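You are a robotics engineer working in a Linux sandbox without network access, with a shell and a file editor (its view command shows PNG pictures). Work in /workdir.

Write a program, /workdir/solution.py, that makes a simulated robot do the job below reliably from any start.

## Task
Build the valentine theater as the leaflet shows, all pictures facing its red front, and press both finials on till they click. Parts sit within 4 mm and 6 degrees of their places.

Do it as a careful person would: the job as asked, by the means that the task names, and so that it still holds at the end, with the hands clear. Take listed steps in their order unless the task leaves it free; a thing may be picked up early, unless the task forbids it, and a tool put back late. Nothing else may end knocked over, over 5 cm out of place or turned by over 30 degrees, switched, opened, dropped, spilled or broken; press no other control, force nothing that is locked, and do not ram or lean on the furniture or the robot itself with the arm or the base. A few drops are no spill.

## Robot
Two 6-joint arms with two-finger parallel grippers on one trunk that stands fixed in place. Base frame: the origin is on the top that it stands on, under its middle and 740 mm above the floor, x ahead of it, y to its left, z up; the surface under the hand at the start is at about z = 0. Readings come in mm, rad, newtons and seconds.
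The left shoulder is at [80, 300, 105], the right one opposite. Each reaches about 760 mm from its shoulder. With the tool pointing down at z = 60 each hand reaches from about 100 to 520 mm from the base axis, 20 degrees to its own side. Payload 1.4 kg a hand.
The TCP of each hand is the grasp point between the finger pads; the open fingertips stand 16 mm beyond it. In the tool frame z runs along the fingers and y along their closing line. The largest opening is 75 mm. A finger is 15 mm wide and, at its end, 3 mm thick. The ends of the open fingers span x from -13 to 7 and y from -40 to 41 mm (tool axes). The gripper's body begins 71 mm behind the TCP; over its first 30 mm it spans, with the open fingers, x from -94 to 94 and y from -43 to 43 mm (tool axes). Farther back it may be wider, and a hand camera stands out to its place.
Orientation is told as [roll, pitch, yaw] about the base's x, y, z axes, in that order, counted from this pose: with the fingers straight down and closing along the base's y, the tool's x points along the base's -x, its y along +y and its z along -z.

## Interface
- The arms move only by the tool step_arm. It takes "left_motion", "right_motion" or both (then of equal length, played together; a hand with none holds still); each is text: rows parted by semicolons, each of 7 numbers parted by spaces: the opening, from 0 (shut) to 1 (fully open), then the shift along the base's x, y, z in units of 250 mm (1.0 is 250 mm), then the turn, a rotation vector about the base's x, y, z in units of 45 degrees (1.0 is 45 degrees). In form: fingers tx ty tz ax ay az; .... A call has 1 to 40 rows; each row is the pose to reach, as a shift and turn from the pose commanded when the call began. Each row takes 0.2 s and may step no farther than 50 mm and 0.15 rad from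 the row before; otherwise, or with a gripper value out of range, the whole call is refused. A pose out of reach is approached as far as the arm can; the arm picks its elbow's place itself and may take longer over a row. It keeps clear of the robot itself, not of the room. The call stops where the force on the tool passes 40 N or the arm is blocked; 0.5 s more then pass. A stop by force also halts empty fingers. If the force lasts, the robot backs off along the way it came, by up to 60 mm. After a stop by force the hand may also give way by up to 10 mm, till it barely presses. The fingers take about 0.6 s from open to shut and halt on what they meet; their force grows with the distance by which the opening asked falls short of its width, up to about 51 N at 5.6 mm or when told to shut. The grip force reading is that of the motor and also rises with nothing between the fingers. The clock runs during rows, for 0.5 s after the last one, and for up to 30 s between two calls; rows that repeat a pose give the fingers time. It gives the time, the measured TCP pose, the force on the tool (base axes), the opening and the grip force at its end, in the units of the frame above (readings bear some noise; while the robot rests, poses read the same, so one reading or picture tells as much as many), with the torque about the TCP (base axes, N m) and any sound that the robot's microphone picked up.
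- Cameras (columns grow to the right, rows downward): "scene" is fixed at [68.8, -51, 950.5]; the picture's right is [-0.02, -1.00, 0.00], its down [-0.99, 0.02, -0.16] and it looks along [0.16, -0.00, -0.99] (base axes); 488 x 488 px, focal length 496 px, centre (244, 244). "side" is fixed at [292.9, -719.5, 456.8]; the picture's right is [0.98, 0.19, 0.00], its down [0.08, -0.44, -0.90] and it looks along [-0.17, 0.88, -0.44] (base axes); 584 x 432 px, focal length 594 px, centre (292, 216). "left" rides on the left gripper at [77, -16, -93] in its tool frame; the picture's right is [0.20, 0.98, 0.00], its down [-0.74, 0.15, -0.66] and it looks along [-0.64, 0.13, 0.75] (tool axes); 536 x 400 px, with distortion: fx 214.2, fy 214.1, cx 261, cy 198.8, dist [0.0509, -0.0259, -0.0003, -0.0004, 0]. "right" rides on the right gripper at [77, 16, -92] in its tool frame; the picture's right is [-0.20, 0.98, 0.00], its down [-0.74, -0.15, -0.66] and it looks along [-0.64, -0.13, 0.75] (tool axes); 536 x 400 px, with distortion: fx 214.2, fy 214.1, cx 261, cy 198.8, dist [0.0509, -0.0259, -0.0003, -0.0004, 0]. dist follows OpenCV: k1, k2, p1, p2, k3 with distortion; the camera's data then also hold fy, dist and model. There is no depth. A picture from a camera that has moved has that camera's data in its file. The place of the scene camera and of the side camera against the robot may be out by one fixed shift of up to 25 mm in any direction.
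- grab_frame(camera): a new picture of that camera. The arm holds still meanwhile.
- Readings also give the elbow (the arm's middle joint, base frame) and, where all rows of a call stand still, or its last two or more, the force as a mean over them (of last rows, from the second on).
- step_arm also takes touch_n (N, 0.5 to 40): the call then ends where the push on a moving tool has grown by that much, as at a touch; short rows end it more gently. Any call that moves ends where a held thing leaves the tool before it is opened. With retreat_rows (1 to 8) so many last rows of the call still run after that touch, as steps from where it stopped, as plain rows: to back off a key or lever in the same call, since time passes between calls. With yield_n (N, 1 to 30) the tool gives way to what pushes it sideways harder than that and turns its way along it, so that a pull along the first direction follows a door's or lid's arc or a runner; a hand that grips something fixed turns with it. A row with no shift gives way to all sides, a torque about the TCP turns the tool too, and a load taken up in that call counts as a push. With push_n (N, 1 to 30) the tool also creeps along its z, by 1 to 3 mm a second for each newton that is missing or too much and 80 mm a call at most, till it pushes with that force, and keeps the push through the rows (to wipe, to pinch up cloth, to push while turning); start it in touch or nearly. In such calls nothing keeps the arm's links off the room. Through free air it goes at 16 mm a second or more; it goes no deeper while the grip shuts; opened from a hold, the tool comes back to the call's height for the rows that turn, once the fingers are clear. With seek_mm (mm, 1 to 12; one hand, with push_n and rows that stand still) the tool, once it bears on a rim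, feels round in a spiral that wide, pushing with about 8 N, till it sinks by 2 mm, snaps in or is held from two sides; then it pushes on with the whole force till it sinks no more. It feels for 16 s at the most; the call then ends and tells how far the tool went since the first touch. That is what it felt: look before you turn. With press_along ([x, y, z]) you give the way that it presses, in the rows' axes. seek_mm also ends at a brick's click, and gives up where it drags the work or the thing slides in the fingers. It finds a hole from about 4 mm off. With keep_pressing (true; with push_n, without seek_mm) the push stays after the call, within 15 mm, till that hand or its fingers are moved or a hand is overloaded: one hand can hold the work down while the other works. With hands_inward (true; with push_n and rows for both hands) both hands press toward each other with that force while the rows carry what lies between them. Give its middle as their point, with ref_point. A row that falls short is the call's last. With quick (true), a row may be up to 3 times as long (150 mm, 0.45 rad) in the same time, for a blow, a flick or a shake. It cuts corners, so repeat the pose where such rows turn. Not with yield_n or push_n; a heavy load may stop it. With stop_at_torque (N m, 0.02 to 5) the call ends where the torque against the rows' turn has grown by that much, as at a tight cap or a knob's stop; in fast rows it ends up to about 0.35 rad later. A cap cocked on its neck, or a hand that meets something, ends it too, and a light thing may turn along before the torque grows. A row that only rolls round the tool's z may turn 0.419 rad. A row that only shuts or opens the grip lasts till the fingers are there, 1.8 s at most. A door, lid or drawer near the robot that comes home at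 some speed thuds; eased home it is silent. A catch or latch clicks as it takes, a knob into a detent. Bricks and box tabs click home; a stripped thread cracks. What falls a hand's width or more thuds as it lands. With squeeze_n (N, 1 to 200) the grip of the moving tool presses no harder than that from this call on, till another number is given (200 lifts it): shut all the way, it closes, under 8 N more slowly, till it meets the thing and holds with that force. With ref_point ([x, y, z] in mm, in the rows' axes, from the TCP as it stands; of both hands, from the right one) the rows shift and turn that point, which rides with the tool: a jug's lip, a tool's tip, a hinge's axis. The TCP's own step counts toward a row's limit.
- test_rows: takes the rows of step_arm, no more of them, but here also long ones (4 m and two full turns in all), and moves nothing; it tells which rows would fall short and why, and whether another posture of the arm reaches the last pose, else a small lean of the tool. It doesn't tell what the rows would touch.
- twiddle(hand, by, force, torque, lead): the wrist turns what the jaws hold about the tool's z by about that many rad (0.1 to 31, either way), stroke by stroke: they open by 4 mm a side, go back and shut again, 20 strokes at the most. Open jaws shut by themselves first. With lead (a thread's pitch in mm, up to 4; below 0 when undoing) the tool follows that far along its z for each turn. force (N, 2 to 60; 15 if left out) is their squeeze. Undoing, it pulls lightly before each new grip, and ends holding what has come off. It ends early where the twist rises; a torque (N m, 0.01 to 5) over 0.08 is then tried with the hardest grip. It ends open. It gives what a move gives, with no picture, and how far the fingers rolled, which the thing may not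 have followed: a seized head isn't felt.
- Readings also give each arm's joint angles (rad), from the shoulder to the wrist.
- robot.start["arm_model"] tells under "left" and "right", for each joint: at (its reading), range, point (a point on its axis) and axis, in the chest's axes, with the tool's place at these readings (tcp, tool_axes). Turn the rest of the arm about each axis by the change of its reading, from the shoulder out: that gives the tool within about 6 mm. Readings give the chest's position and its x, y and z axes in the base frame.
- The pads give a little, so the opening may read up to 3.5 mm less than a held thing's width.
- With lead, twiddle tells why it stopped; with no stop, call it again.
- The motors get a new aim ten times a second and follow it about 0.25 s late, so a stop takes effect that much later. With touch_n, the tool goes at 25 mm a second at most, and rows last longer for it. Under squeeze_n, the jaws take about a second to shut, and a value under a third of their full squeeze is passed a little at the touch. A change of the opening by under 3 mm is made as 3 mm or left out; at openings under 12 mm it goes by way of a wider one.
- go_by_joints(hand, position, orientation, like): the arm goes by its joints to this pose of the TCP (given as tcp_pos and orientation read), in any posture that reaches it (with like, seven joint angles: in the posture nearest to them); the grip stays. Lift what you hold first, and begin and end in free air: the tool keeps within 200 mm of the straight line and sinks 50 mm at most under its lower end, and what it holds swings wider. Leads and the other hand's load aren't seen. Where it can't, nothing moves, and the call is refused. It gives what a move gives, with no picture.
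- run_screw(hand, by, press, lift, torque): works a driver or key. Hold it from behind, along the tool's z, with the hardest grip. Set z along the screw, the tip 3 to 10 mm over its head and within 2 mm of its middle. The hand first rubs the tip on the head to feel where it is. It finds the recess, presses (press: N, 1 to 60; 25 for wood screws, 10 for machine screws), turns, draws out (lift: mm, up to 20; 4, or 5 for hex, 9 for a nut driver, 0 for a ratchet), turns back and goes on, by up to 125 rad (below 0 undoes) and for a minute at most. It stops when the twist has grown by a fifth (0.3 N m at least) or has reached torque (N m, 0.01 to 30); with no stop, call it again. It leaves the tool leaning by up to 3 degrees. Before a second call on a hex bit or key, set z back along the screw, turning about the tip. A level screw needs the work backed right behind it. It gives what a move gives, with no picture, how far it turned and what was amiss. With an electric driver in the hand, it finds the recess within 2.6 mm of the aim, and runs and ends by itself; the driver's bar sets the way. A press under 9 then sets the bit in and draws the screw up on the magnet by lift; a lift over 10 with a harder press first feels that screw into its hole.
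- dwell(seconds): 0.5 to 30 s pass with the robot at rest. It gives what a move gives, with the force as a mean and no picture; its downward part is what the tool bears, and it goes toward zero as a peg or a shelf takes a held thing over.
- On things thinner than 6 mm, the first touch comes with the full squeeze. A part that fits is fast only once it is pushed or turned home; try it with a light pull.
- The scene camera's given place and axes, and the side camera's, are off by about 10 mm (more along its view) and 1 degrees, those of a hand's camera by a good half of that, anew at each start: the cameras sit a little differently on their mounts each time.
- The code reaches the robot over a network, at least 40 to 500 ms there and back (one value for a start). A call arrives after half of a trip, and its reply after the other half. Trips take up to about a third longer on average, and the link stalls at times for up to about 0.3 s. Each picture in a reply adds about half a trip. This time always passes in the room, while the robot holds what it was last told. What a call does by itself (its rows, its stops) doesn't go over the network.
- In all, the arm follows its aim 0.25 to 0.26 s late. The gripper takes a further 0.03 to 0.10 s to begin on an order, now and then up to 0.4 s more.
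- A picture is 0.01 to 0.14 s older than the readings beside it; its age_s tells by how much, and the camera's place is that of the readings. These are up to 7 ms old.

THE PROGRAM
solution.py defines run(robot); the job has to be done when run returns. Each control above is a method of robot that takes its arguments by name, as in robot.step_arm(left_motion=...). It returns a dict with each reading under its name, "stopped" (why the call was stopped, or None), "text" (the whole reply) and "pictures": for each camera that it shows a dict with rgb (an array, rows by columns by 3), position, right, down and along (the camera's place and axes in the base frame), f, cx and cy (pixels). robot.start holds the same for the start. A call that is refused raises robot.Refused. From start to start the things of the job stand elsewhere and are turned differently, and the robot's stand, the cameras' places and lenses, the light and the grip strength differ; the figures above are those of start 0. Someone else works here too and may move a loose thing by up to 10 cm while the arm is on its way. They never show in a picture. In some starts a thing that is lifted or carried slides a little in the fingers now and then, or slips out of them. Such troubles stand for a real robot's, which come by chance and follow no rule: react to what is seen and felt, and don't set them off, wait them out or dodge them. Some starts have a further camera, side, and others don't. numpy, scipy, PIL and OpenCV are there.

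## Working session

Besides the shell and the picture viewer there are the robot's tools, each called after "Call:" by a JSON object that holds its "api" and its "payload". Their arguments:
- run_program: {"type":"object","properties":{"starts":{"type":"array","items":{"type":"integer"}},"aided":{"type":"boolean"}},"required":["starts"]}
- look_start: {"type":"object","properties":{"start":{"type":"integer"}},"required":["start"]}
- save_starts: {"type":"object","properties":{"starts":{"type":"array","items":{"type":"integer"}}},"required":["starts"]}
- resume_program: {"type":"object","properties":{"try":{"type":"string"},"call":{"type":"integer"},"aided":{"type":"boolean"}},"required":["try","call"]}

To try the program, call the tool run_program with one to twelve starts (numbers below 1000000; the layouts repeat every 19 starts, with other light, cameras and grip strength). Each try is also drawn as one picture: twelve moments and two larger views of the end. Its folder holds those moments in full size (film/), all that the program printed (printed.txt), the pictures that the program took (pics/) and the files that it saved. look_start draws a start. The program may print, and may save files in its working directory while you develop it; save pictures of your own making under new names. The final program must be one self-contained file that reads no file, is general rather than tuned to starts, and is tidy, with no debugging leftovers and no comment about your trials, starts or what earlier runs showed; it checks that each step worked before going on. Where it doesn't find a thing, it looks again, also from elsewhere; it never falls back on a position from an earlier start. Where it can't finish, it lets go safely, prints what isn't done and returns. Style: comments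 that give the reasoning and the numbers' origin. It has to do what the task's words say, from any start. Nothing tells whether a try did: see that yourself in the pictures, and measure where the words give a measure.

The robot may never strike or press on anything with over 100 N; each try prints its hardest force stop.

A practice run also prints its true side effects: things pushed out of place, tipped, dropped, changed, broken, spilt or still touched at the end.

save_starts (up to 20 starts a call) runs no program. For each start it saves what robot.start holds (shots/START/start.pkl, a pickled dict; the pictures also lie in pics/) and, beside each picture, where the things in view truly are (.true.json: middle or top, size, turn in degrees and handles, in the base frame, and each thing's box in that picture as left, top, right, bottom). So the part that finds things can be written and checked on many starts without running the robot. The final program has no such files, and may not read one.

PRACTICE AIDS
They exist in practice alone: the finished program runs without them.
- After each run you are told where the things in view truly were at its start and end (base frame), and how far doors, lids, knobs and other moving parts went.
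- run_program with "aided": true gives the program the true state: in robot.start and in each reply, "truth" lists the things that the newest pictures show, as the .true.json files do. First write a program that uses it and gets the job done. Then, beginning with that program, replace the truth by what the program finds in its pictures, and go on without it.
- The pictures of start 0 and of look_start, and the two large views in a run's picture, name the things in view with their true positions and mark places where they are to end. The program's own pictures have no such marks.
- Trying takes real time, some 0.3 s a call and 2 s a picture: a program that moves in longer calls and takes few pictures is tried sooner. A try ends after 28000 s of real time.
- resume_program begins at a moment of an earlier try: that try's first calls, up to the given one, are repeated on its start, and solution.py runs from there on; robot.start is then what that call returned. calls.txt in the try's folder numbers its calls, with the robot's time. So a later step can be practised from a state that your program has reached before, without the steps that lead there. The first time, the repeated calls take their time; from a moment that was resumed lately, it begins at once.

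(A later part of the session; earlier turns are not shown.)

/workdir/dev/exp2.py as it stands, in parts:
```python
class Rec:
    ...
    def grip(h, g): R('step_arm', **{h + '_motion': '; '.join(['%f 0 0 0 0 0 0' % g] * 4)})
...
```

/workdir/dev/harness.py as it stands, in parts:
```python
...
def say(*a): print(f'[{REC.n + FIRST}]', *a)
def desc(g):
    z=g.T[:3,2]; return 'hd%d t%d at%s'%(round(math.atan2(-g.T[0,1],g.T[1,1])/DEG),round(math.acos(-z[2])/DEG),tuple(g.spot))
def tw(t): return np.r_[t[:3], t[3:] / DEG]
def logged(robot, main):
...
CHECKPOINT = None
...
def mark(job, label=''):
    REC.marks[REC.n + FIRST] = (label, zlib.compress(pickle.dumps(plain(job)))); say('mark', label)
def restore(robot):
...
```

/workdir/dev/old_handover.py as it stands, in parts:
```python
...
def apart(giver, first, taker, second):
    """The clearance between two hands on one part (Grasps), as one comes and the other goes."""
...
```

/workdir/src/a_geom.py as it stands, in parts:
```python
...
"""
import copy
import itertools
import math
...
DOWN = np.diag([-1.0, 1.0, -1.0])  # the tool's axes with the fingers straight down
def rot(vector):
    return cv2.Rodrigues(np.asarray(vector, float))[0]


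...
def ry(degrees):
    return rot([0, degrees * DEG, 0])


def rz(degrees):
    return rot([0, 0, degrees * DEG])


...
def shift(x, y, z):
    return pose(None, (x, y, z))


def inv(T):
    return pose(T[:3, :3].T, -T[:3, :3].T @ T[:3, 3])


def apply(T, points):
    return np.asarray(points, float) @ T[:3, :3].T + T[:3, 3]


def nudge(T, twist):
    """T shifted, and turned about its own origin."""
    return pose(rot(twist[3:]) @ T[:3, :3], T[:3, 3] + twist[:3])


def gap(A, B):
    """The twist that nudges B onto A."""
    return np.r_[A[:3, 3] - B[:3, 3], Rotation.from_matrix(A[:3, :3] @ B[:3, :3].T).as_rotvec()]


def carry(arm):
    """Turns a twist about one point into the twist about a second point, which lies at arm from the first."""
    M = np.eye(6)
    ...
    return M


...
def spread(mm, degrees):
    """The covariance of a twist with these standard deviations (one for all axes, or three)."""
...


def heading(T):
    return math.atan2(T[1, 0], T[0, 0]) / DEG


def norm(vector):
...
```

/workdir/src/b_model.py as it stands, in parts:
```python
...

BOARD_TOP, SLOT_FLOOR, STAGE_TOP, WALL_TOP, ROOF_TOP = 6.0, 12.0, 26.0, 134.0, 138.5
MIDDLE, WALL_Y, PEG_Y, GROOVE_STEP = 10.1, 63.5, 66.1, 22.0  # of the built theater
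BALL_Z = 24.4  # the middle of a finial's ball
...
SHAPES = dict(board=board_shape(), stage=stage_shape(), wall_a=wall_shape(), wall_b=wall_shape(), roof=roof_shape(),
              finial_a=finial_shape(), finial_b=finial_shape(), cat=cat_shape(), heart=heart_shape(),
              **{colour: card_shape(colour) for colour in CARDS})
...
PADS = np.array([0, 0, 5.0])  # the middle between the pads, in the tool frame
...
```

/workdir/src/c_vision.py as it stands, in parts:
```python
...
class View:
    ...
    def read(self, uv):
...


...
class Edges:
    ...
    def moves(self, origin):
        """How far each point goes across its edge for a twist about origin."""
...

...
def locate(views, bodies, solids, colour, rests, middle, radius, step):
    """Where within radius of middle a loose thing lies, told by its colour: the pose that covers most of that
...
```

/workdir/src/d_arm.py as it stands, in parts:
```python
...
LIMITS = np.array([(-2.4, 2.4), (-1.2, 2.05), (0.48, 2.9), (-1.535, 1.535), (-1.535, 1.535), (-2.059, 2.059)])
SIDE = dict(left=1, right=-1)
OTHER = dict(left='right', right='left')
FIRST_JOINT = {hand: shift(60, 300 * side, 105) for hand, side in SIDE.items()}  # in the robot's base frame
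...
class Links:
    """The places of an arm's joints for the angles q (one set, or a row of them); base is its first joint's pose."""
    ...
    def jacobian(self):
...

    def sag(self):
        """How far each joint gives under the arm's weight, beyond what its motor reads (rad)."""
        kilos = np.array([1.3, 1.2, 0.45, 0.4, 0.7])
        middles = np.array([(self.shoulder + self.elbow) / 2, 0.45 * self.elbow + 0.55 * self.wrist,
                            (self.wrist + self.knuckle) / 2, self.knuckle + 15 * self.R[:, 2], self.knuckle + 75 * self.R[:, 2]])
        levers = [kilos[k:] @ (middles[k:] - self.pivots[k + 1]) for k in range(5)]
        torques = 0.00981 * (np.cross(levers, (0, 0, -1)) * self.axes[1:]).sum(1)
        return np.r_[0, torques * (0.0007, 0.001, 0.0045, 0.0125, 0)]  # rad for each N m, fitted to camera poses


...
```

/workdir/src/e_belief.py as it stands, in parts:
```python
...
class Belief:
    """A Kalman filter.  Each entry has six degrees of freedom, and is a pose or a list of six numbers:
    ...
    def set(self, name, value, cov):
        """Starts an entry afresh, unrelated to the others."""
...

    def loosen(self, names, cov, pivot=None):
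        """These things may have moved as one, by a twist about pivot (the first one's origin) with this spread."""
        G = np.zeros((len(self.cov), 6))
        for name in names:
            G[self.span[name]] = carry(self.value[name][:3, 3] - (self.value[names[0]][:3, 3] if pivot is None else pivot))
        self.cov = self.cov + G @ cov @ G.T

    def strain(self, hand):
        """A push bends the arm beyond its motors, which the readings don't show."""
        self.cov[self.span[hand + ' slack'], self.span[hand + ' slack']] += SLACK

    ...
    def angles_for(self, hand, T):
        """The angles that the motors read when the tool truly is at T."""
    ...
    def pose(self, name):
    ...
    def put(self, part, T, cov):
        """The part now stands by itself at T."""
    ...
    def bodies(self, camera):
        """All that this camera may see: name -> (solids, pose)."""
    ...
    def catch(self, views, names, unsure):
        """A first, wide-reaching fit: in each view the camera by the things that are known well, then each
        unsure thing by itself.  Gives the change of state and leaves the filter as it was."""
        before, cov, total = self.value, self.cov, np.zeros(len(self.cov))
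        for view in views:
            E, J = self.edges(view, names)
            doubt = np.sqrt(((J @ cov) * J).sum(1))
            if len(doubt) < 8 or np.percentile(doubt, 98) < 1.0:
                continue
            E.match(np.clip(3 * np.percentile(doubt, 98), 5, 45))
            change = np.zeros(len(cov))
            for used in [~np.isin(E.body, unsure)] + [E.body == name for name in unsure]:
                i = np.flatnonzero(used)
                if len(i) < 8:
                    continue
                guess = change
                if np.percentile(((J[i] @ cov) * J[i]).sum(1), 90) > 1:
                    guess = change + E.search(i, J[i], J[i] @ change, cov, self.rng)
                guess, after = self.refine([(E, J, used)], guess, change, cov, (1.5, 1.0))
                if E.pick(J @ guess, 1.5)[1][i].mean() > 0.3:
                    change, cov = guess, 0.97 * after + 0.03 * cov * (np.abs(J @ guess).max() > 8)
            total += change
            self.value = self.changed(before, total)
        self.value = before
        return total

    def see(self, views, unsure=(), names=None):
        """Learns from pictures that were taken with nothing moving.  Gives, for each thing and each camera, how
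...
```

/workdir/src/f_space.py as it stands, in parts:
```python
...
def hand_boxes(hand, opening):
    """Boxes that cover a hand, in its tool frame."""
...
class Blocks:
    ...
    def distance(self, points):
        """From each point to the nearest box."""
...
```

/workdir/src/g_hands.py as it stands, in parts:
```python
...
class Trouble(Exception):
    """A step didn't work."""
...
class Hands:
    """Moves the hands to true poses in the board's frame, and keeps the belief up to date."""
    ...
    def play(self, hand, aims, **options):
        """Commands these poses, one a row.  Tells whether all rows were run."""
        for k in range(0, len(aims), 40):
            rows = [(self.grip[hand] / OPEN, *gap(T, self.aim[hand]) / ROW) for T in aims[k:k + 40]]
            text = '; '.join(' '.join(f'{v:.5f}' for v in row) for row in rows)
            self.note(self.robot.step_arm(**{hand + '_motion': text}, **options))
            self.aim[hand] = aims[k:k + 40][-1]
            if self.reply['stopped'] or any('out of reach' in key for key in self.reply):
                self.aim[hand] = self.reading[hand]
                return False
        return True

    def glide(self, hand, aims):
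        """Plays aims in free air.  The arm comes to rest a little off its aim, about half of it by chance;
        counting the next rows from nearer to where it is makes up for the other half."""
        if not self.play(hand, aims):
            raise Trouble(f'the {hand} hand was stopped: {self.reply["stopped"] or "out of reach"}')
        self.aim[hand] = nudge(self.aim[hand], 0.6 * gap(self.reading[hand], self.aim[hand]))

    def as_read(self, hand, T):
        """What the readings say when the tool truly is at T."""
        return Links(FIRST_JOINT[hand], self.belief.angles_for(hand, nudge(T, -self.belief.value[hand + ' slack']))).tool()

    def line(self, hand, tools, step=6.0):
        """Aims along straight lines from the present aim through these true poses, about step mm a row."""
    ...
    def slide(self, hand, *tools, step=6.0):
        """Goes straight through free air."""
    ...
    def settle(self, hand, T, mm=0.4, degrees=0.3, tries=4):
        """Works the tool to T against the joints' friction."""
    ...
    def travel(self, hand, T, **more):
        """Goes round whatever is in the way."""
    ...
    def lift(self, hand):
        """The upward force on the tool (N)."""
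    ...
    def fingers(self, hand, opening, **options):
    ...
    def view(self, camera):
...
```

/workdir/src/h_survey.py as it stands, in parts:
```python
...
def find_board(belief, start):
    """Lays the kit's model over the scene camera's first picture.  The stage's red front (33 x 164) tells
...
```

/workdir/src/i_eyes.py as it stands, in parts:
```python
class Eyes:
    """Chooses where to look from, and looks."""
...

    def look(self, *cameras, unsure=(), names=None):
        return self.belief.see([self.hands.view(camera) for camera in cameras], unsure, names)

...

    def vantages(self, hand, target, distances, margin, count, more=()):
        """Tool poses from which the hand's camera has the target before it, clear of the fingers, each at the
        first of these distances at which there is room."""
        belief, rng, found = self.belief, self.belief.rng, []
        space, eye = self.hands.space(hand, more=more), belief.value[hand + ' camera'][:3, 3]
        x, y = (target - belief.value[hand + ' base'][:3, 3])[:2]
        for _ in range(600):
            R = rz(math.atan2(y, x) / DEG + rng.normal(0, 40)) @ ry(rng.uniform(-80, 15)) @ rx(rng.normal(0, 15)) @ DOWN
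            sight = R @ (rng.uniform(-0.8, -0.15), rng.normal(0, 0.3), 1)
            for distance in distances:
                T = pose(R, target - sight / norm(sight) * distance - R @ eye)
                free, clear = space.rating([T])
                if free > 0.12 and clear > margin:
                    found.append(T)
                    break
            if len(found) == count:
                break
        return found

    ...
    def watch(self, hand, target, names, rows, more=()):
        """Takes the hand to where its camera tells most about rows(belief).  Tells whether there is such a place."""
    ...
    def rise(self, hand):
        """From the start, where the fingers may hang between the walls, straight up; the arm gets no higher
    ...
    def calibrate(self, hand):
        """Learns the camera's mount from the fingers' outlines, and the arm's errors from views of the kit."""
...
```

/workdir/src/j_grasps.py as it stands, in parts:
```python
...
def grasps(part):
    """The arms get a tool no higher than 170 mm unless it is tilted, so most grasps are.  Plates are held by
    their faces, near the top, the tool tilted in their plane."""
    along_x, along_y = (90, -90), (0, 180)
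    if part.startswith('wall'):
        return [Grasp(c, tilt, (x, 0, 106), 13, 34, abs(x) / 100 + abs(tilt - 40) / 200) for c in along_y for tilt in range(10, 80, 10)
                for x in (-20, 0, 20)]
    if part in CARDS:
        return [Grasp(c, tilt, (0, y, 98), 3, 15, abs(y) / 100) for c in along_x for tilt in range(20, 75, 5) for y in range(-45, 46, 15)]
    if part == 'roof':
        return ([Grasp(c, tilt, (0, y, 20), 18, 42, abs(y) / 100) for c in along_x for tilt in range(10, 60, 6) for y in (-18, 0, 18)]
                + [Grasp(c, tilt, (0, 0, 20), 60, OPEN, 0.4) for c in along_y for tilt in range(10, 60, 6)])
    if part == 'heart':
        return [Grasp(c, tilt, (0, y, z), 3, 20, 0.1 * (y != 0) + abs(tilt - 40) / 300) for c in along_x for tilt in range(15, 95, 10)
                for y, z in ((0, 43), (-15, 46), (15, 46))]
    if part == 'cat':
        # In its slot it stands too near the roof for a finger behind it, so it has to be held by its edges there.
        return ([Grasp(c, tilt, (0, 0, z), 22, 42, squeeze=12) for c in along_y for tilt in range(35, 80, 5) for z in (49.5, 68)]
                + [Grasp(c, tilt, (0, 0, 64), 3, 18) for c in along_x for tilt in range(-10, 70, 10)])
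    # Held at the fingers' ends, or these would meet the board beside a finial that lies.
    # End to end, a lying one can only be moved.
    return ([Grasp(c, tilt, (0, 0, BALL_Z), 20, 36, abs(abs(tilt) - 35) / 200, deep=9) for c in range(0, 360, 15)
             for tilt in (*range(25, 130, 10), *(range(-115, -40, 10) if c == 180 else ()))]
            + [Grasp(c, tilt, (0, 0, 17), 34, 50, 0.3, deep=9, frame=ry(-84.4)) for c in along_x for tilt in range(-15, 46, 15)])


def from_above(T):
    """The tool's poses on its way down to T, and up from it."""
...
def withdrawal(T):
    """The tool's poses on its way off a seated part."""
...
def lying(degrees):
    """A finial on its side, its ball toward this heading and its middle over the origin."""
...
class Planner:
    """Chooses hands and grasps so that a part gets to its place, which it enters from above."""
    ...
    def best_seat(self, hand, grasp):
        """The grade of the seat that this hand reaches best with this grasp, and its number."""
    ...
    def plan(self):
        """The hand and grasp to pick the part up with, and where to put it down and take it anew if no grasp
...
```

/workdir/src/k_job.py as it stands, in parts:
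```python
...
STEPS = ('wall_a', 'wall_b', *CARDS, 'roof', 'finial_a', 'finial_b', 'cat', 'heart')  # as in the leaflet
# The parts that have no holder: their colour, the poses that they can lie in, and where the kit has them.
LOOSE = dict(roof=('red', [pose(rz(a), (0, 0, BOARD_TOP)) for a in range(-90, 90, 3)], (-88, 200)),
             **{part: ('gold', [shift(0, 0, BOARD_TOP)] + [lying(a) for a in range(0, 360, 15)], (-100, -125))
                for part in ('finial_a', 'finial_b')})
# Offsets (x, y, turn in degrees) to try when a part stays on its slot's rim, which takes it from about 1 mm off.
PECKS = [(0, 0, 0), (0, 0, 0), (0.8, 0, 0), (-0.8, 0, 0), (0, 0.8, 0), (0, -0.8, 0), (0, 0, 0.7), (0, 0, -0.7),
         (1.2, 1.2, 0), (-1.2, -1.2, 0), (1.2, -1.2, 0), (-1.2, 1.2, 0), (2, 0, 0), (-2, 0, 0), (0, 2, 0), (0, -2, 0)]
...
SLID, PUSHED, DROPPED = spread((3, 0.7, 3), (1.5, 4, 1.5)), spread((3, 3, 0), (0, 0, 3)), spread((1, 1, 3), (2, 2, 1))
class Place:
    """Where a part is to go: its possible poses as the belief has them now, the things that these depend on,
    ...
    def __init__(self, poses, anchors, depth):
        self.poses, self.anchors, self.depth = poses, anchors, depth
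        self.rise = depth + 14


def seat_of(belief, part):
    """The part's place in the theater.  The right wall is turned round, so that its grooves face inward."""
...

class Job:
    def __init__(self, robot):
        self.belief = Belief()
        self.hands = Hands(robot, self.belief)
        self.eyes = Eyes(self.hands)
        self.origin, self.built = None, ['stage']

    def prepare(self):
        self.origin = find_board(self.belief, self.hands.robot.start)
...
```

View /workdir/tmp/a.png

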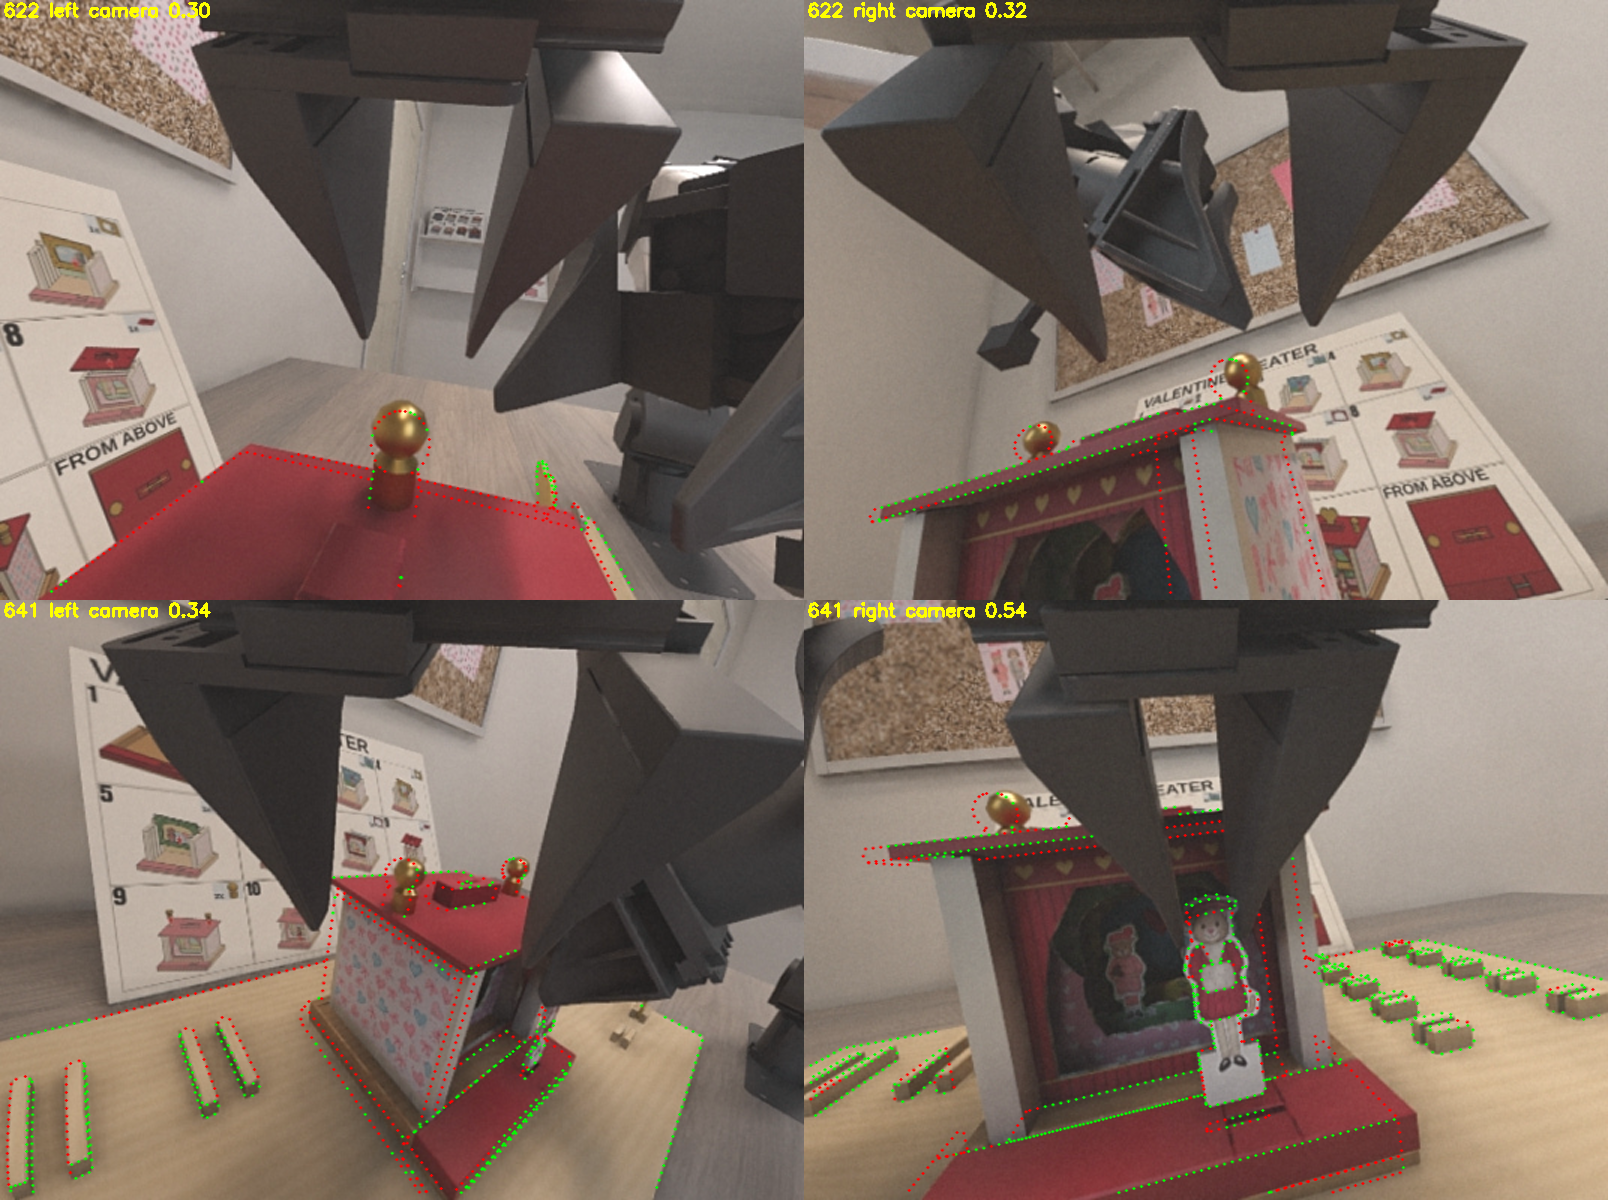

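```bash
cd /workdir; python3 - <<'EOF'
s=open('src/b_model.py').read()
s=s.replace("6.0, 12.0, 26.0, 134.0, 138.5","6.0, 12.0, 26.0, 134.3, 138.8")
open('src/b_model.py','w').write(s)

s=open('src/d_arm.py').read()
s=s.replace("SIDE = dict(","""# How far each joint gives (rad for each N m): in its motor, as found by pressing, and unread beyond its motor,
# as fitted to camera poses.
SERVO, FLEX = np.array([3, 3, 3, 70, 65, 70]) / 1000, np.array([0, 0.7, 1, 4.5, 12.5, 0]) / 1000
SIDE = dict(""")
s=s.replace("        return np.r_[0, torques * (0.0007, 0.001, 0.0045, 0.0125, 0)]  # rad for each N m, fitted to camera poses","        return np.r_[0, torques] * FLEX")
open('src/d_arm.py','w').write(s)

s=open('src/e_belief.py').read()
s=s.replace("unsure thing by itself.","unsure group of things by itself.")
s=s.replace("for used in [~np.isin(E.body, unsure)] + [E.body == name for name in unsure]:","for used in (~np.isin(E.body, unsure), np.isin(E.body, unsure)):")
s=s.replace("""in each view the camera by the things that are known well, then each
        unsure group of things by itself.""","""in each view the camera by the things that are known well, then the
        unsure things by themselves.""")
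open('src/e_belief.py','w').write(s)

s=open('src/g_hands.py').read()
s=s.replace('''

ROW = ''','''

class Dropped(Trouble):
    """A part has left the fingers."""


ROW = ''')
s=s.replace('''        """Commands these poses, one a row.  Tells whether all rows were run."""''','''        """Commands these poses, one a row."""''')
s=s.replace('''                self.aim[hand] = self.reading[hand]
                return False
        return True
''','''                self.aim[hand] = self.reading[hand]
                raise Trouble(f'the {hand} hand was stopped: {self.reply["stopped"] or "out of reach"}')
''')
s=s.replace('''        if not self.play(hand, aims):
            raise Trouble(f'the {hand} hand was stopped: {self.reply["stopped"] or "out of reach"}')
''','''        self.play(hand, aims)
''')
s=s.replace('''    def as_read(self, hand, T):
        """What the readings say when the tool truly is at T."""
        return Links(FIRST_JOINT[hand], self.belief.angles_for(hand, nudge(T, -self.belief.value[hand + ' slack']))).tool()
''','''    def as_read(self, hand, T, give=0.0):
        """What the readings say when the tool truly is at T.  With give (a push in N times the joints' give):
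        where they would have to be aimed for the tool to press straight down there."""
        q = self.belief.angles_for(hand, nudge(T, -self.belief.value[hand + ' slack']))
        return Links(FIRST_JOINT[hand], q - give * Links(FIRST_JOINT[hand], q).jacobian()[2] / 1000).tool()
''')
open('src/g_hands.py','w').write(s)

s=open('src/i_eyes.py').read()
a=s.index("    def look("); b=s.index("    def vantages")
s=s[:a]+'''    def look(self, *cameras):
        return [self.hands.view(camera) for camera in cameras]

    def follow(self, views, *moves):
        """Learns from views in which things may have moved; a move is their names and its likely size (about the
        pads, for a held part).  One fit keeps all near where it was, and one for each move reaches that wide.
        Edges mislead where they are few, so a wide fit has to be clearly better.  Gives the fit of each thing."""
        belief, trials = self.belief, []
        for names, doubt in moves:
            belief.loosen(names, 0.05 ** 2 * doubt)
        for names, doubt in moves:
            trials.append((names, copy.deepcopy(belief)))
            trials[-1][1].loosen(names, doubt)
        near = best = belief.see(views, moves[0][0])
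        lead = 6  # in well-met edge points; a wrong fit has a merit of about 0.25
        for names, wide in trials:
            fits = wide.see(views, names)
            gain = sum((fits[name][0] - 0.29) * fits[name][1] - (near[name][0] - 0.25) * near[name][1] for name in names)
            if gain > lead:
                say('WIDE', names[0], round(gain), np.round(near[names[0]], 2), np.round(fits[names[0]], 2), tw(gap(wide.pose(names[0]), belief.pose(names[0]))))
                lead, best, belief.value, belief.cov = gain, fits, wide.value, wide.cov
        return best

'''+s[b:]
open('src/i_eyes.py','w').write(s)

s=open('src/e_belief.py').read()
a=s.index("    def loosen("); b=s.index("    def strain")
s=s[:a]+'''    def loosen(self, names, cov):
        """These things may have moved as one, by a twist with this spread: a held part about the pads, others
        about the first one's origin."""
        pivot = PADS if names[0] in self.holder else self.value[names[0]][:3, 3]
        G = np.zeros((len(self.cov), 6))
        for name in names:
            G[self.span[name]] = carry(self.value[name][:3, 3] - pivot)
        self.cov = self.cov + G @ cov @ G.T

'''+s[b:]
open('src/e_belief.py','w').write(s)

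s=open('src/k_job.py').read()
head=s[:s.index("class Job:")]
head=head.replace('''# The parts that have no holder: their colour, the poses that they can lie in, and where the kit has them.
LOOSE = dict(roof=('red', [pose(rz(a), (0, 0, BOARD_TOP)) for a in range(-90, 90, 3)], (-88, 200)),
             **{part: ('gold', [shift(0, 0, BOARD_TOP)] + [lying(a) for a in range(0, 360, 15)], (-100, -125))
                for part in ('finial_a', 'finial_b')})
''','''# The parts that have no holder: their colour, the poses that they can lie in, where the kit has them, and
# some points of theirs by which two poses are told apart.
FINIAL = ('gold', [shift(0, 0, BOARD_TOP)] + [lying(a) for a in range(0, 360, 15)], (-100, -125), [(0, 0, 0), (0, 0, BALL_Z)])
LOOSE = dict(roof=('red', [pose(rz(a), (0, 0, BOARD_TOP)) for a in range(-90, 90, 3)], (-88, 200), [(66, 80, 0), (-66, -80, 0)]),
             finial_a=FINIAL, finial_b=FINIAL)
''')
head=head.replace("self.rise = depth + 14","self.rise = depth + 13")
s=head+'''def rest_at(T):
    """A place on the board; the holders there are 12 mm high."""
    return Place(lambda: [T], ['board'], 12)


class Job:
    def __init__(self, robot):
        self.belief = Belief()
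        self.hands = Hands(robot, self.belief)
        self.eyes = Eyes(self.hands)
        self.origin, self.built = None, ['stage']

    def prepare(self):
        self.origin = find_board(self.belief, self.hands.robot.start)
        for hand in SIDE:
            self.eyes.rise(hand)
        for hand in SIDE:
            self.eyes.calibrate(hand)
            self.park(hand)

    def park(self, hand):
        """High up and off to the side, out of the other arm's way and the scene camera's view."""
        T = self.origin @ pose(rz(25 * SIDE[hand]) @ ry(-40) @ DOWN, (300, 460 * SIDE[hand], 280))
        if norm(gap(T, self.belief.tool(hand))[:3]) > 30:
            self.hands.travel(hand, T)

    def clear_away(self):
        """Parks both hands, first the one that has a free way."""
        for hand in (*SIDE, 'left'):
            with contextlib.suppress(Trouble):
                self.park(hand)

    def spot(self, part, views, radius, tolerance):
        """Looks for a loose part by its colour, round where it was.  Tells whether it is in sight, and whether
        it lies farther than tolerance from where it was believed to."""
        belief, (colour, rests, middle, marks) = self.belief, LOOSE[part]
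        was = apply(belief.pose(part), marks) if part in belief.value else None
        step = max(radius / 70, 1) * (1.5 if part == 'roof' else 1)
        T, score = locate(views, lambda camera: {name: body for name, body in belief.bodies(camera).items() if name != part},
                          SHAPES[part].solids, colour, rests, middle if was is None else was.mean(0), radius, step)
        moved = was is None or np.linalg.norm(apply(T, marks)[:, None] - was, axis=2).min(1).max() > tolerance
        if score < 0.45 or moved: say('spot', part, views[0].name, round(score, 2), T[:3, 3], round(heading(T)), 'lying' if T[2, 2] < 0.5 else '', moved)
        if score > 0.35 and moved:
            belief.put(part, T, spread((2.5, 2.5, 0.1), (0.1, 0.1, 2 if part == 'roof' else 10)))
            belief.see(views, [part])
        return score > 0.35, moved

    def survey(self):
        """With both arms out of the way, looks from above at what may have been moved."""
        self.clear_away()
        views = self.eyes.look('scene')
        self.eyes.follow(views, (self.built, PUSHED))
        for part in LOOSE:
            if part not in self.built:
                self.spot(part, views, 150, 9)

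    def take(self, part, hand, grasp):
        belief, hands = self.belief, self.hands
        hands.grip[hand] = grasp.opening
        hands.travel(hand, from_above(belief.pose(part) @ grasp.T)[0])
        for k in (1, 2):
            views, before = self.eyes.look(hand), belief.pose(part)
            fits = self.eyes.follow(views, ([part], PUSHED))
            say('approach', part, np.round(fits[part], 2), tw(gap(belief.pose(part), before)))
            if part in LOOSE and self.spot(part, views, 25, 6) != (True, False):
                raise Trouble(f'the {part} is not where it was seen')
            way = from_above(belief.pose(part) @ grasp.T)
            hands.settle(hand, way[k - 1], 1.5, 1.0)
            hands.settle(hand, way[k], 1.0, 0.7)
        T = inv(belief.tool(hand)) @ belief.pose(part)
        width = hands.fingers(hand, 0, squeeze_n=grasp.squeeze)
        say('width', width, hands.reply[hand + '_grasp_force'], hands.reply[hand + '_ft_force'], tw(gap(T, inv(grasp.T))))
        if not max(1.0, grasp.width - 4) < width < grasp.width + 3:
            raise Trouble(f'the fingers closed to {width:.0f} mm on the {part}')
        # The pads center the part between them and turn it flat against them.
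        x, _, z = apply(T, grasp.spot)
        belief.holder[part] = hand
        belief.set(part, pose(rot(np.cross(T[:3, :3] @ grasp.T[:3, 1], (0, 1, 0))) @ T[:3, :3], (x, 0, z)) @ inv(shift(*grasp.spot)), spread(0, 0))
        belief.loosen([part], spread((0.7, 0.3, 0.7), (0.6, 0.8, 0.6)))

    def draw_out(self, part, hand):
        """Lifts the held part straight up till it is clear of all, and looks how it sits in the fingers."""
        belief, space = self.belief, self.hands.space(hand)
        cloud = apply(belief.pose(part), SHAPES[part].cloud)
        up = next((up for up in range(2, 130, 4) if space.blocks.distance(cloud + (0, 0, up)).min() > 10), 26)
        self.hands.slide(hand, shift(0, 0, up) @ belief.tool(hand))
        before = belief.value[part]
        fits = self.eyes.follow(self.eyes.look(hand), ([part], SLID))
        say('lifted', up, np.round(fits[part], 2), tw(gap(belief.value[part], before)), belief.opening[hand])

    def bring(self, part, hand, grasp, place):
        """Carries the part over its place and has the other hand look on.  Gives the number of the pose taken."""
        belief, hands = self.belief, self.hands
        held = copy.copy(grasp)
        held.T = inv(belief.value[part])
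        grade, k = Planner(belief, part, place).best_seat(hand, held)
        say('bring', round(grade, 2), k)
        if grade == 0:
            raise Trouble(f'as the {part} is held, its place is out of reach')
        hands.travel(hand, shift(0, 0, place.rise) @ place.poses()[k] @ held.T)

        def rows(trial):
            """How the state shifts the part's corners against what it is to meet."""
            own = trial.rows(part)
            return np.concatenate([(own - carry(trial.pose(part)[:3, 3] - trial.pose(anchor)[:3, 3]) @ trial.rows(anchor))
                                   * np.c_[[1, 1, 0.5, 25, 25, 50 * (not part.startswith('finial'))]] for anchor in place.anchors])

        tool = place.poses()[k] @ held.T
        below = [(T, ranges) for T in (*withdrawal(tool)[::3], shift(0, 0, place.rise / 2) @ tool) for ranges in hand_boxes(hand, grasp.opening)]
        mouth = place.poses()[k][:3, 3] + (0, 0, place.depth + 5)
        if not self.eyes.watch(OTHER[hand], mouth, [part, *place.anchors], rows, below): say('NO WATCH')
        return k

    def feel(self, part, hand, seat, heights, limit, give=0.0):
        """Lowers the part toward these heights over the seat, till it pushes with limit newtons (3, once it
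        is down) or stays over 2.3 mm behind.  It gives way sideways by a share of what it is pushed aside.
        Tells how high it then is."""
        belief, hands = self.belief, self.hands
        free, log = hands.lift(hand), []
        for height in heights:
            goal = shift(0, 0, height) @ seat
            aside = gap(belief.pose(part), goal) * (1, 1, 0, 1, 1, 1)
            hands.play(hand, hands.line(hand, [nudge(goal, give * aside) @ inv(belief.value[part])], 4))
            now = belief.pose(part)[2, 3] - seat[2, 3]
            log.append((round(float(now), 1), round(hands.lift(hand) - free, 1)))
            if hands.lift(hand) - free > (limit if now > 2.2 else 3) or now - height > limit / 2:
                break
        say('feel', log[-6:], 'max', max(f for _, f in log), tw(gap(belief.pose(part), seat)))
        self.jolt()
        return now

    def jolt(self):
        """The stage stands loose, so a touch may have shifted all that is built, and each part within its play."""
        self.belief.loosen(self.built, spread((0.3, 0.3, 0), (0, 0, 0.15)))
        for part in self.built[1:]:
            self.belief.loosen([part], spread((0.1, 0.1, 0), (0.05, 0.03, 0.03)))

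    def check(self, part):
        """Looks with both hands how the held part and the theater stand to each other."""
        return self.eyes.follow(self.eyes.look(*SIDE), ([part], SLID), (self.built, PUSHED))[part]

    def enter(self, part, hand, place, k):
        """Gets the part's foot past the rim, by light touches: from some 6 N on it would turn in the fingers.
        The cat, which is held by its edges, turns at any touch."""
        belief, hands, depth = self.belief, self.hands, place.depth
        hands.slide(hand, shift(0, 0, depth + 8) @ place.poses()[k] @ inv(belief.value[part]))
        for number, (x, y, turn) in enumerate(PECKS):
            before = belief.value[part]
            fit = self.check(part) if number % 2 == 0 or part == 'cat' else 0
            say('hover', (x, y, turn), np.round(fit, 2), 'moved', tw(gap(belief.value[part], before)), 'off', tw(gap(belief.pose(part), place.poses()[k])))
            seat = shift(x, y, 0) @ place.poses()[k] @ pose(rz(turn))
            for height in (5, 3.2, 1.8):
                hands.slide(hand, shift(0, 0, depth + height) @ seat @ inv(belief.value[part]))
            say('   at', tw(gap(belief.pose(part), seat)))
            if self.feel(part, hand, seat, depth - np.arange(0, 7.3, 1.2), 4.5) < depth - 4:
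                return
            hands.play(hand, hands.line(hand, [shift(0, 0, depth + 7) @ seat @ inv(belief.value[part])], 4))
        raise Trouble(f"the {part} doesn't go into its place")

    def lower(self, part, hand, place, k):
        """Slides the part home: it has to meet a firm stop at the height of its seat, and not before."""
        belief, hands = self.belief, self.hands
        for attempt in range(4):
            seat = place.poses()[k]
            now = belief.pose(part)[2, 3] - seat[2, 3]
            height = self.feel(part, hand, seat, [*np.arange(now - 4, 5, -9), *np.arange(min(now - 1, 4), -7, -1.5)], 6 + 2 * attempt, 0.4)
            hands.play(hand, hands.line(hand, [shift(0, 0, height) @ seat @ inv(belief.value[part])]))  # takes the push off
            if abs(height) < 2.2:
                return
            belief.strain(hand)
            say('lowered', np.round(self.check(part), 2), tw(gap(belief.pose(part), place.poses()[k])))
        raise Trouble(f'the {part} stops {height:.0f} mm above its place')

    def press(self, part, hand, place, k):
        """Presses a finial down its peg till it clicks.  The wrist is so soft that an aim straight down would
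        drag the theater sideways, so the aim is set off by what each joint gives."""
        belief, hands = self.belief, self.hands
        seat = place.poses()[k]
        self.feel(part, hand, seat, np.arange(5.5, 0, -1.2), 3)
        tool, start, drift, clicked = belief.tool(hand), hands.aim[hand], np.zeros(6), False
        for newtons in np.arange(3, 34, 1.5):
            sunk = shift(0, 0, min(0, belief.tool(hand)[2, 3] - tool[2, 3])) @ tool
            hands.play(hand, [nudge(hands.as_read(hand, sunk, newtons * (SERVO + FLEX)), drift)] * 2)
            drift += 0.4 * gap(hands.as_read(hand, sunk, newtons * FLEX), hands.reading[hand]) * (1, 1, 0, 1, 1, 1)
            say('press', newtons, tw(gap(belief.pose(part), seat)), np.array(hands.reply[hand + '_ft_force']), tw(drift))
            if 'snap' in hands.reply.get('heard', '') or 'click' in hands.reply.get('heard', ''):
                clicked = True
                break
        hands.play(hand, hands.line(hand, [shift(0, 0, 0.5 - clicked * (tool[2, 3] - (seat @ inv(belief.value[part]))[2, 3])) @ tool], 4))
        say('eased', tw(gap(belief.pose(part), seat)), np.array(hands.reply[hand + '_ft_force']))
        for _ in range(4):
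            self.jolt()
        if not clicked:
            raise Trouble(f"the {part} doesn't click")

    def set_down(self, part, hand, grasp, place):
        belief, hands, resting = self.belief, self.hands, place.anchors == ['board']
        self.draw_out(part, hand)
        k = self.bring(part, hand, grasp, place)
        mark(self, part + ' over')
        self.enter(part, hand, place, k)
        (self.press if part.startswith('finial') and not resting else self.lower)(part, hand, place, k)
        T = place.poses()[k]
        hands.fingers(hand, grasp.opening)
        belief.put(part, T, spread((0.35, 0.35, 0.15), (0.15, 0.15, 0.3)) + resting * PUSHED / 9)
        hands.slide(hand, *withdrawal(belief.tool(hand))[1:])
        fits = self.eyes.follow(self.eyes.look(*SIDE), ([part], DROPPED), (self.built + [part] * (not resting), PUSHED))
        off = gap(belief.pose(part), place.poses()[k])
        say('left', part, np.round(fits[part], 2), tw(off))

    def advance(self, part):
        """Brings the part to its seat, or to where it can be taken in a better way."""
        belief = self.belief
        self.survey()
        mark(self, part)
        seat = seat_of(belief, part)
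        hand, grasp, rest = Planner(belief, part, seat).plan()
        say('PLAN', part, hand, desc(grasp), None if rest is None else (rest[:2, 3], round(heading(rest))))
        try:
            self.take(part, hand, grasp)
        except Trouble as trouble:
            say('TROUBLE', trouble)
            self.hands.fingers(hand, grasp.opening)
            self.hands.slide(hand, shift(0, 0, 20) @ belief.tool(hand))
            return
        self.set_down(part, hand, grasp, seat if rest is None else rest_at(rest))
        if rest is None:
            self.built.append(part)
'''
open('src/k_job.py','w').write(s)
s=open('src/a_geom.py').read()
s=s.replace("import copy\n","import contextlib\nimport copy\n")
open('src/a_geom.py','w').write(s)
s=open('src/j_grasps.py').read()
s=s.replace("squeeze=12","squeeze=25")
open('src/j_grasps.py','w').write(s)
EOF
cat > dev/full.py <<'EOF'
def main(robot):
    if CHECKPOINT: J = restore(robot)
    else: J = Job(robot); J.prepare()
    for part in STEPS:
        for _ in range(4):
            if part not in J.built: J.advance(part)
        say('cpu', round(time.process_time()))
    J.clear_away()
def run(robot):
    logged(robot, main)
EOF
python3 dev/build.py dev/harness.py dev/full.py @010:497
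```

```text
(no output)
```

Call:
{"api": "resume_program", "payload": {"try": "010_start3", "call": 497}}

```text
start 3: the program ran to its end; ended at 1089 s after 159 calls; force stops 0; side effects: none; picture: runs/011_start3/film.png
truly, at the start (base frame, mm): grooved side wall middle [367.0, 190.0, 76.0], turned -90.0 degrees; grooved side wall middle [367.0, 270.0, 76.0], turned -90.0 degrees; red scenery card middle [343.0, -155.0, 60.0], turned -90.0 degrees; pink scenery card middle [267.0, -155.0, 60.0], turned -90.0 degrees; green scenery card middle [419.0, -155.0, 60.0], turned -90.0 degrees; yellow scenery card middle [305.0, -155.0, 60.0], turned -90.0 degrees; blue scenery card middle [384.0, -155.0, 60.0], turned -90.0 degrees; theater roof middle [207.0, 240.0, 17.0], turned -90.0 degrees; gold heart crest middle [195.0, -222.0, 35.0], turned -90.0 degrees; cat actor figure middle [195.0, -148.0, 43.0], turned -90.0 degrees; gold finial middle [220.0, -85.0, 23.0], turned -90.0 degrees; gold finial middle [168.0, -85.0, 23.0], turned -90.0 degrees; tea towel middle [293.0, 477.0, 22.0], its own corners [[429.0, 491.0, 1.0], [309.0, 539.0, 1.0], [166.0, 393.0, 1.0], [273.0, 530.0, 30.0]], 20% lying open; theater stage middle [293.0, 40.0, 16.0], turned -90.0 degrees; theater board middle [295.0, 40.0, 10.0], turned -90.0 degrees; theater leaflet middle [565.0, 29.0, 133.0], turned -91.0 degrees
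truly, at the end (base frame, mm): grooved side wall middle [305.0, -24.0, 82.0], turned 90.0 degrees; grooved side wall middle [305.0, 104.0, 82.0], turned -90.0 degrees; red scenery card middle [261.0, 39.0, 80.0], turned -90.0 degrees; pink scenery card middle [284.0, 39.0, 80.0], turned -90.0 degrees; green scenery card middle [306.0, 39.0, 80.0], turned -90.0 degrees; yellow scenery card middle [328.0, 39.0, 80.0], turned -90.0 degrees; theater roof middle [305.0, 40.0, 146.0], turned -90.0 degrees; gold heart crest middle [305.0, 40.0, 169.0], turned -90.0 degrees; cat actor figure middle [225.0, 9.0, 49.0], turned -90.0 degrees; gold finial middle [305.0, 106.0, 157.0], turned -89.0 degrees; gold finial middle [305.0, -27.0, 157.0], turned -71.0 degrees; tea towel middle [293.0, 477.0, 22.0], its own corners [[429.0, 491.0, 1.0], [309.0, 539.0, 1.0], [166.0, 393.0, 1.0], [273.0, 530.0, 30.0]], 20% lying open
.5 [-0.17 -0.08  0.69 -0.3  -0.49  0.2 ] [ 0.7 -0.4  7.3] [0.11 0.08 0.   0.11 0.14 0.07]
[571] press 6.0 [ 0.26  0.01  0.36  0.22 -0.17  0.34] [0.3 0.7 6.6] [-0.08  0.35  0.    0.08  0.14  0.05]
[572] press 7.5 [ 0.29  0.02 -0.32 -0.01 -0.31  0.29] [-0.1  0.8 10.3] [-0.26  0.65  0.    0.19  0.2   0.06]
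[573] press 9.0 [ 0.37  0.05 -0.83  0.22 -0.18  0.33] [-0.8  1.1 10.2] [-0.52  1.07  0.    0.23  0.23  0.06]
  [574] heard snap
[574] press 10.5 [-0.36  0.61 -2.02  0.11 -0.23  0.5 ] [ 0.3  0.1 14.4] [-0.49  1.33  0.    0.36  0.28 -0.  ]
[575] eased [-0.73 -0.79  1.01 -0.41 -0.31  0.45] [ 1.4 -0.7  3.2]
[579] left finial_b [ 0.38 79.  ] [0.29 0.37 0.41 0.02 0.   0.03]
[579] cpu 12
[582] mark cat
[582] PLAN cat right hd0 t45 at(0, 0, 68) None
[584] approach cat [  0.62 127.  ] [ 0.04 -0.14  0.01 -0.01 -0.   -0.01]
[586] approach cat [  0.62 119.  ] [ 0.04 -0.11  0.01 -0.   -0.   -0.02]
[589] width 20.0 21.8 [-1.5, 0.4, 0.5] [-0.56  0.04 -0.45 -0.    0.4  -0.08]
[591] lifted 22 [  0.55 137.  ] [ 0.49 -0.16 -1.48  0.27  0.13 -0.23] 20.0
[591] bring 1.85 0
[593] mark cat over
[596] hover (0, 0, 0) [  0.54 191.  ] moved [-0.   -0.03  0.61  0.13  0.26  0.13] off [ 0.74 -1.42 21.83  0.07  0.51 -0.27]
[599]    at [-0.17 -0.24 15.55 -0.13  0.04 -0.04]
[606] feel [(12.7, 0.4), (11.2, 0.5), (9.2, 0.3), (9.0, 0.0), (8.0, 0.1), (7.0, 0.1)] max 0.9 [-0.27  0.38  7.   -0.01 -0.38 -0.01]
[611] feel [(4.3, 1.1), (3.4, -0.1), (1.6, 1.4), (0.1, 2.4), (-0.0, 5.9)] max 5.9 [ 0.69 -0.03 -0.02 -0.04 -0.79  0.04]
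[616] left cat [  0.61 185.  ] [-0.17  0.02  0.14  0.03 -0.07  0.08]
[616] cpu 18
[619] mark heart
[619] PLAN heart left hd-90 t45 at(0, 0, 43) None
[622] approach heart [ 0.24 50.  ] [ 0.11  0.02 -0.   -0.01 -0.01 -0.09]
[625] approach heart [ 0.3 50. ] [ 0.01  0.03 -0.01 -0.01  0.02 -0.07]
[627] width 2.2 57.0 [-0.7, 0.2, 1.1] [ 0.57  0.22  0.45  0.11  0.   -0.01]
[629] lifted 22 [ 0.49 39.  ] [-0.21  0.09 -0.22  0.34  0.    0.14] 2.2
[629] bring 2 0
[631] mark heart over
[634] hover (0, 0, 0) [ 0.55 82.  ] moved [-0.74 -0.08  0.61  0.12 -0.38 -0.3 ] off [-0.97 -0.36 22.86 -0.11  0.44 -0.04]
[637]    at [ 0.01 -0.04 17.01 -0.17  0.16 -0.04]
[644] feel [(15.5, 0.9), (13.5, 0.8), (12.6, 0.0), (11.1, 1.1), (10.2, 0.1), (8.9, 0.0)] max 1.1 [-0.44 -0.11  8.92  0.18 -0.21  0.  ]
[649] feel [(4.4, 0.7), (3.1, 1.0), (1.6, 1.3), (0.4, 1.7), (0.2, 3.5)] max 3.5 [-0.18 -1.76  0.17 -0.27 -0.2  -0.13]
[654] left heart [ 0.47 87.  ] [-0.06 -0.31  0.33  0.14  0.01 -0.  ]
[654] cpu 22
```

```bash
cd /workdir; cat runs/011_start3/printed.txt | head -n -25 | cut -c1-200
```

```text
[497] cpu 1
[497] cpu 1
[497] cpu 1
[497] cpu 1
[497] cpu 1
[497] cpu 1
[497] cpu 1
[497] cpu 1
[498] mark finial_a
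[498] PLAN finial_a right hd60 t35 at(0, 0, 24.4) None
[500] approach finial_a [ 0.43 41.  ] [-0.23  0.18  0.02 -0.01  0.01 -0.31]
[502] approach finial_a [ 0.46 38.  ] [-0.11  0.06  0.02 -0.02 -0.01 -0.79]
[502] spot finial_a right camera 0.41 [ -74.07 -123.82    6.  ] 0  False
[505] width 19.6 56.7 [-0.9, 0.1, -0.5] [-0.92 -0.2  -0.35  0.05 -0.2   0.11]
[507] lifted 10 [ 0.32 32.  ] [ 0.12 -0.34  0.17  0.33  0.02 -0.22] 19.2
[507] bring 2 0
[509] mark finial_a over
[512] hover (0, 0, 0) [ 0.51 51.  ] moved [ 0.2  -0.05 -0.29  0.07  0.11 -0.03] off [-0.3   0.31 21.07  0.01  0.12  0.32]
[515]    at [-0.06 -0.78 15.58 -0.02 -0.14 -0.1 ]
[522] feel [(13.2, 0.6), (11.5, 0.4), (10.5, -0.6), (8.2, 0.3), (7.2, -1.1), (6.3, -1.7)] max 0.6 [ 0.05  0.07  6.34  0.19 -0.11 -0.07]
[526] feel [(6.3, 1.3), (3.8, 1.3), (2.9, 1.5), (2.3, 3.7)] max 3.7 [ 0.21  1.23  2.32  0.33 -0.08 -0.02]
[527] press 3.0 [-0.06  1.04  1.62  0.3  -0.12 -0.06] [0.9 0.3 4.6] [ 0.04 -0.09  0.   -0.06  0.06  0.02]
[528] press 4.5 [ 0.1   1.28  0.81  0.33 -0.08  0.  ] [-0.7 -0.7  5.5] [-0.04 -0.36  0.   -0.16  0.11  0.01]
[529] press 6.0 [ 0.41  1.95  0.1   0.37 -0.    0.04] [-0.7 -0.3  9.8] [-0.3  -0.95  0.   -0.32  0.16 -0.02]
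[530] press 7.5 [ 0.45  1.74 -0.4   0.37 -0.01 -0.34] [-1.  -0.4  8.8] [-0.61 -1.54  0.   -0.51  0.23  0.1 ]
  [531] heard snap
[531] press 9.0 [ 0.12  0.22 -1.61 -0.04  0.08 -0.2 ] [-0.1 -0.4 10.8] [-0.84 -1.69  0.   -0.57  0.28  0.17]
[532] eased [ 0.09  1.63  0.8   0.37 -0.   -0.04] [-1.  -1.8 -1.6]
[536] left finial_a [ 0.43 77.  ] [-0.06  0.73  0.46 -0.05  0.    0.05]
[536] cpu 6
[539] mark finial_b
[539] PLAN finial_b left hd-105 t35 at(0, 0, 24.4) None
[542] approach finial_b [ 0.72 41.  ] [-0.08  0.11 -0.01  0.01  0.   -0.72]
[544] approach finial_b [ 0.79 38.  ] [-0.01  0.11 -0.01  0.    0.   -0.46]
[546] width 20.0 57.1 [-0.1, 0.6, 0.5] [ 0.24  0.1  -0.06  0.08  0.28  0.27]
[548] lifted 14 [ 0.63 34.  ] [-0.46  0.16 -0.97 -0.03  0.39 -0.02] 20.0
[548] bring 2 1
[550] mark finial_b over
[553] hover (0, 0, 0) [ 0.38 73.  ] moved [ 0.06  0.03  0.01 -0.08  0.22  0.02] off [-0.26 -0.07 20.66 -0.01  0.04 -0.16]
[556]    at [ 0.03  0.1  15.36 -0.01  0.03  0.27]
[563] feel [(11.9, 0.9), (11.5, -0.5), (9.7, -0.3), (9.0, -0.2), (7.1, -1.2), (6.1, 0.6)] max 1.2 [-0.34  0.37  6.07 -0.01 -0.07  0.18]
[568] feel [(5.9, 0.7), (4.1, -0.4), (3.7, -0.3), (2.6, 0.1), (1.7, -0.3)] max 0.7 [ 0.01 -0.4   1.68 -0.18 -0.3   0.21]
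[569] press 3.0 [-0.18  0.26  1.16  0.11 -0.31  0.16] [ 1.4 -0.4  5. ] [ 0.04 -0.03  0.   -0.04  0.03  0.04]
[570] press 4.5 [-0.17 -0.08  0.69 -0.3  -0.49  0.2 ] [ 0.7 -0.4  7.3] [0.11 0.08 0.   0.11 0.14 0.07]
[571] press 6.0 [ 0.26  0.01  0.36  0.22 -0.17  0.34] [0.3 0.7 6.6] [-0.08  0.35  0.    0.08  0.14  0.05]
[572] press 7.5 [ 0.29  0.02 -0.32 -0.01 -0.31  0.29] [-0.1  0.8 10.3] [-0.26  0.65  0.    0.19  0.2   0.06]
[573] press 9.0 [ 0.37  0.05 -0.83  0.22 -0.18  0.33] [-0.8  1.1 10.2] [-0.52  1.07  0.    0.23  0.23  0.06]
  [574] heard snap
[574] press 10.5 [-0.36  0.61 -2.02  0.11 -0.23  0.5 ] [ 0.3  0.1 14.4] [-0.49  1.33  0.    0.36  0.28 -0.  ]
[575] eased [-0.73 -0.79  1.01 -0.41 -0.31  0.45] [ 1.4 -0.7  3.2]
[579] left finial_b [ 0.38 79.  ] [0.29 0.37 0.41 0.02 0.   0.03]
[579] cpu 12
[582] mark cat
[582] PLAN cat right hd0 t45 at(0, 0, 68) None
[584] approach cat [  0.62 127.  ] [ 0.04 -0.14  0.01 -0.01 -0.   -0.01]
```

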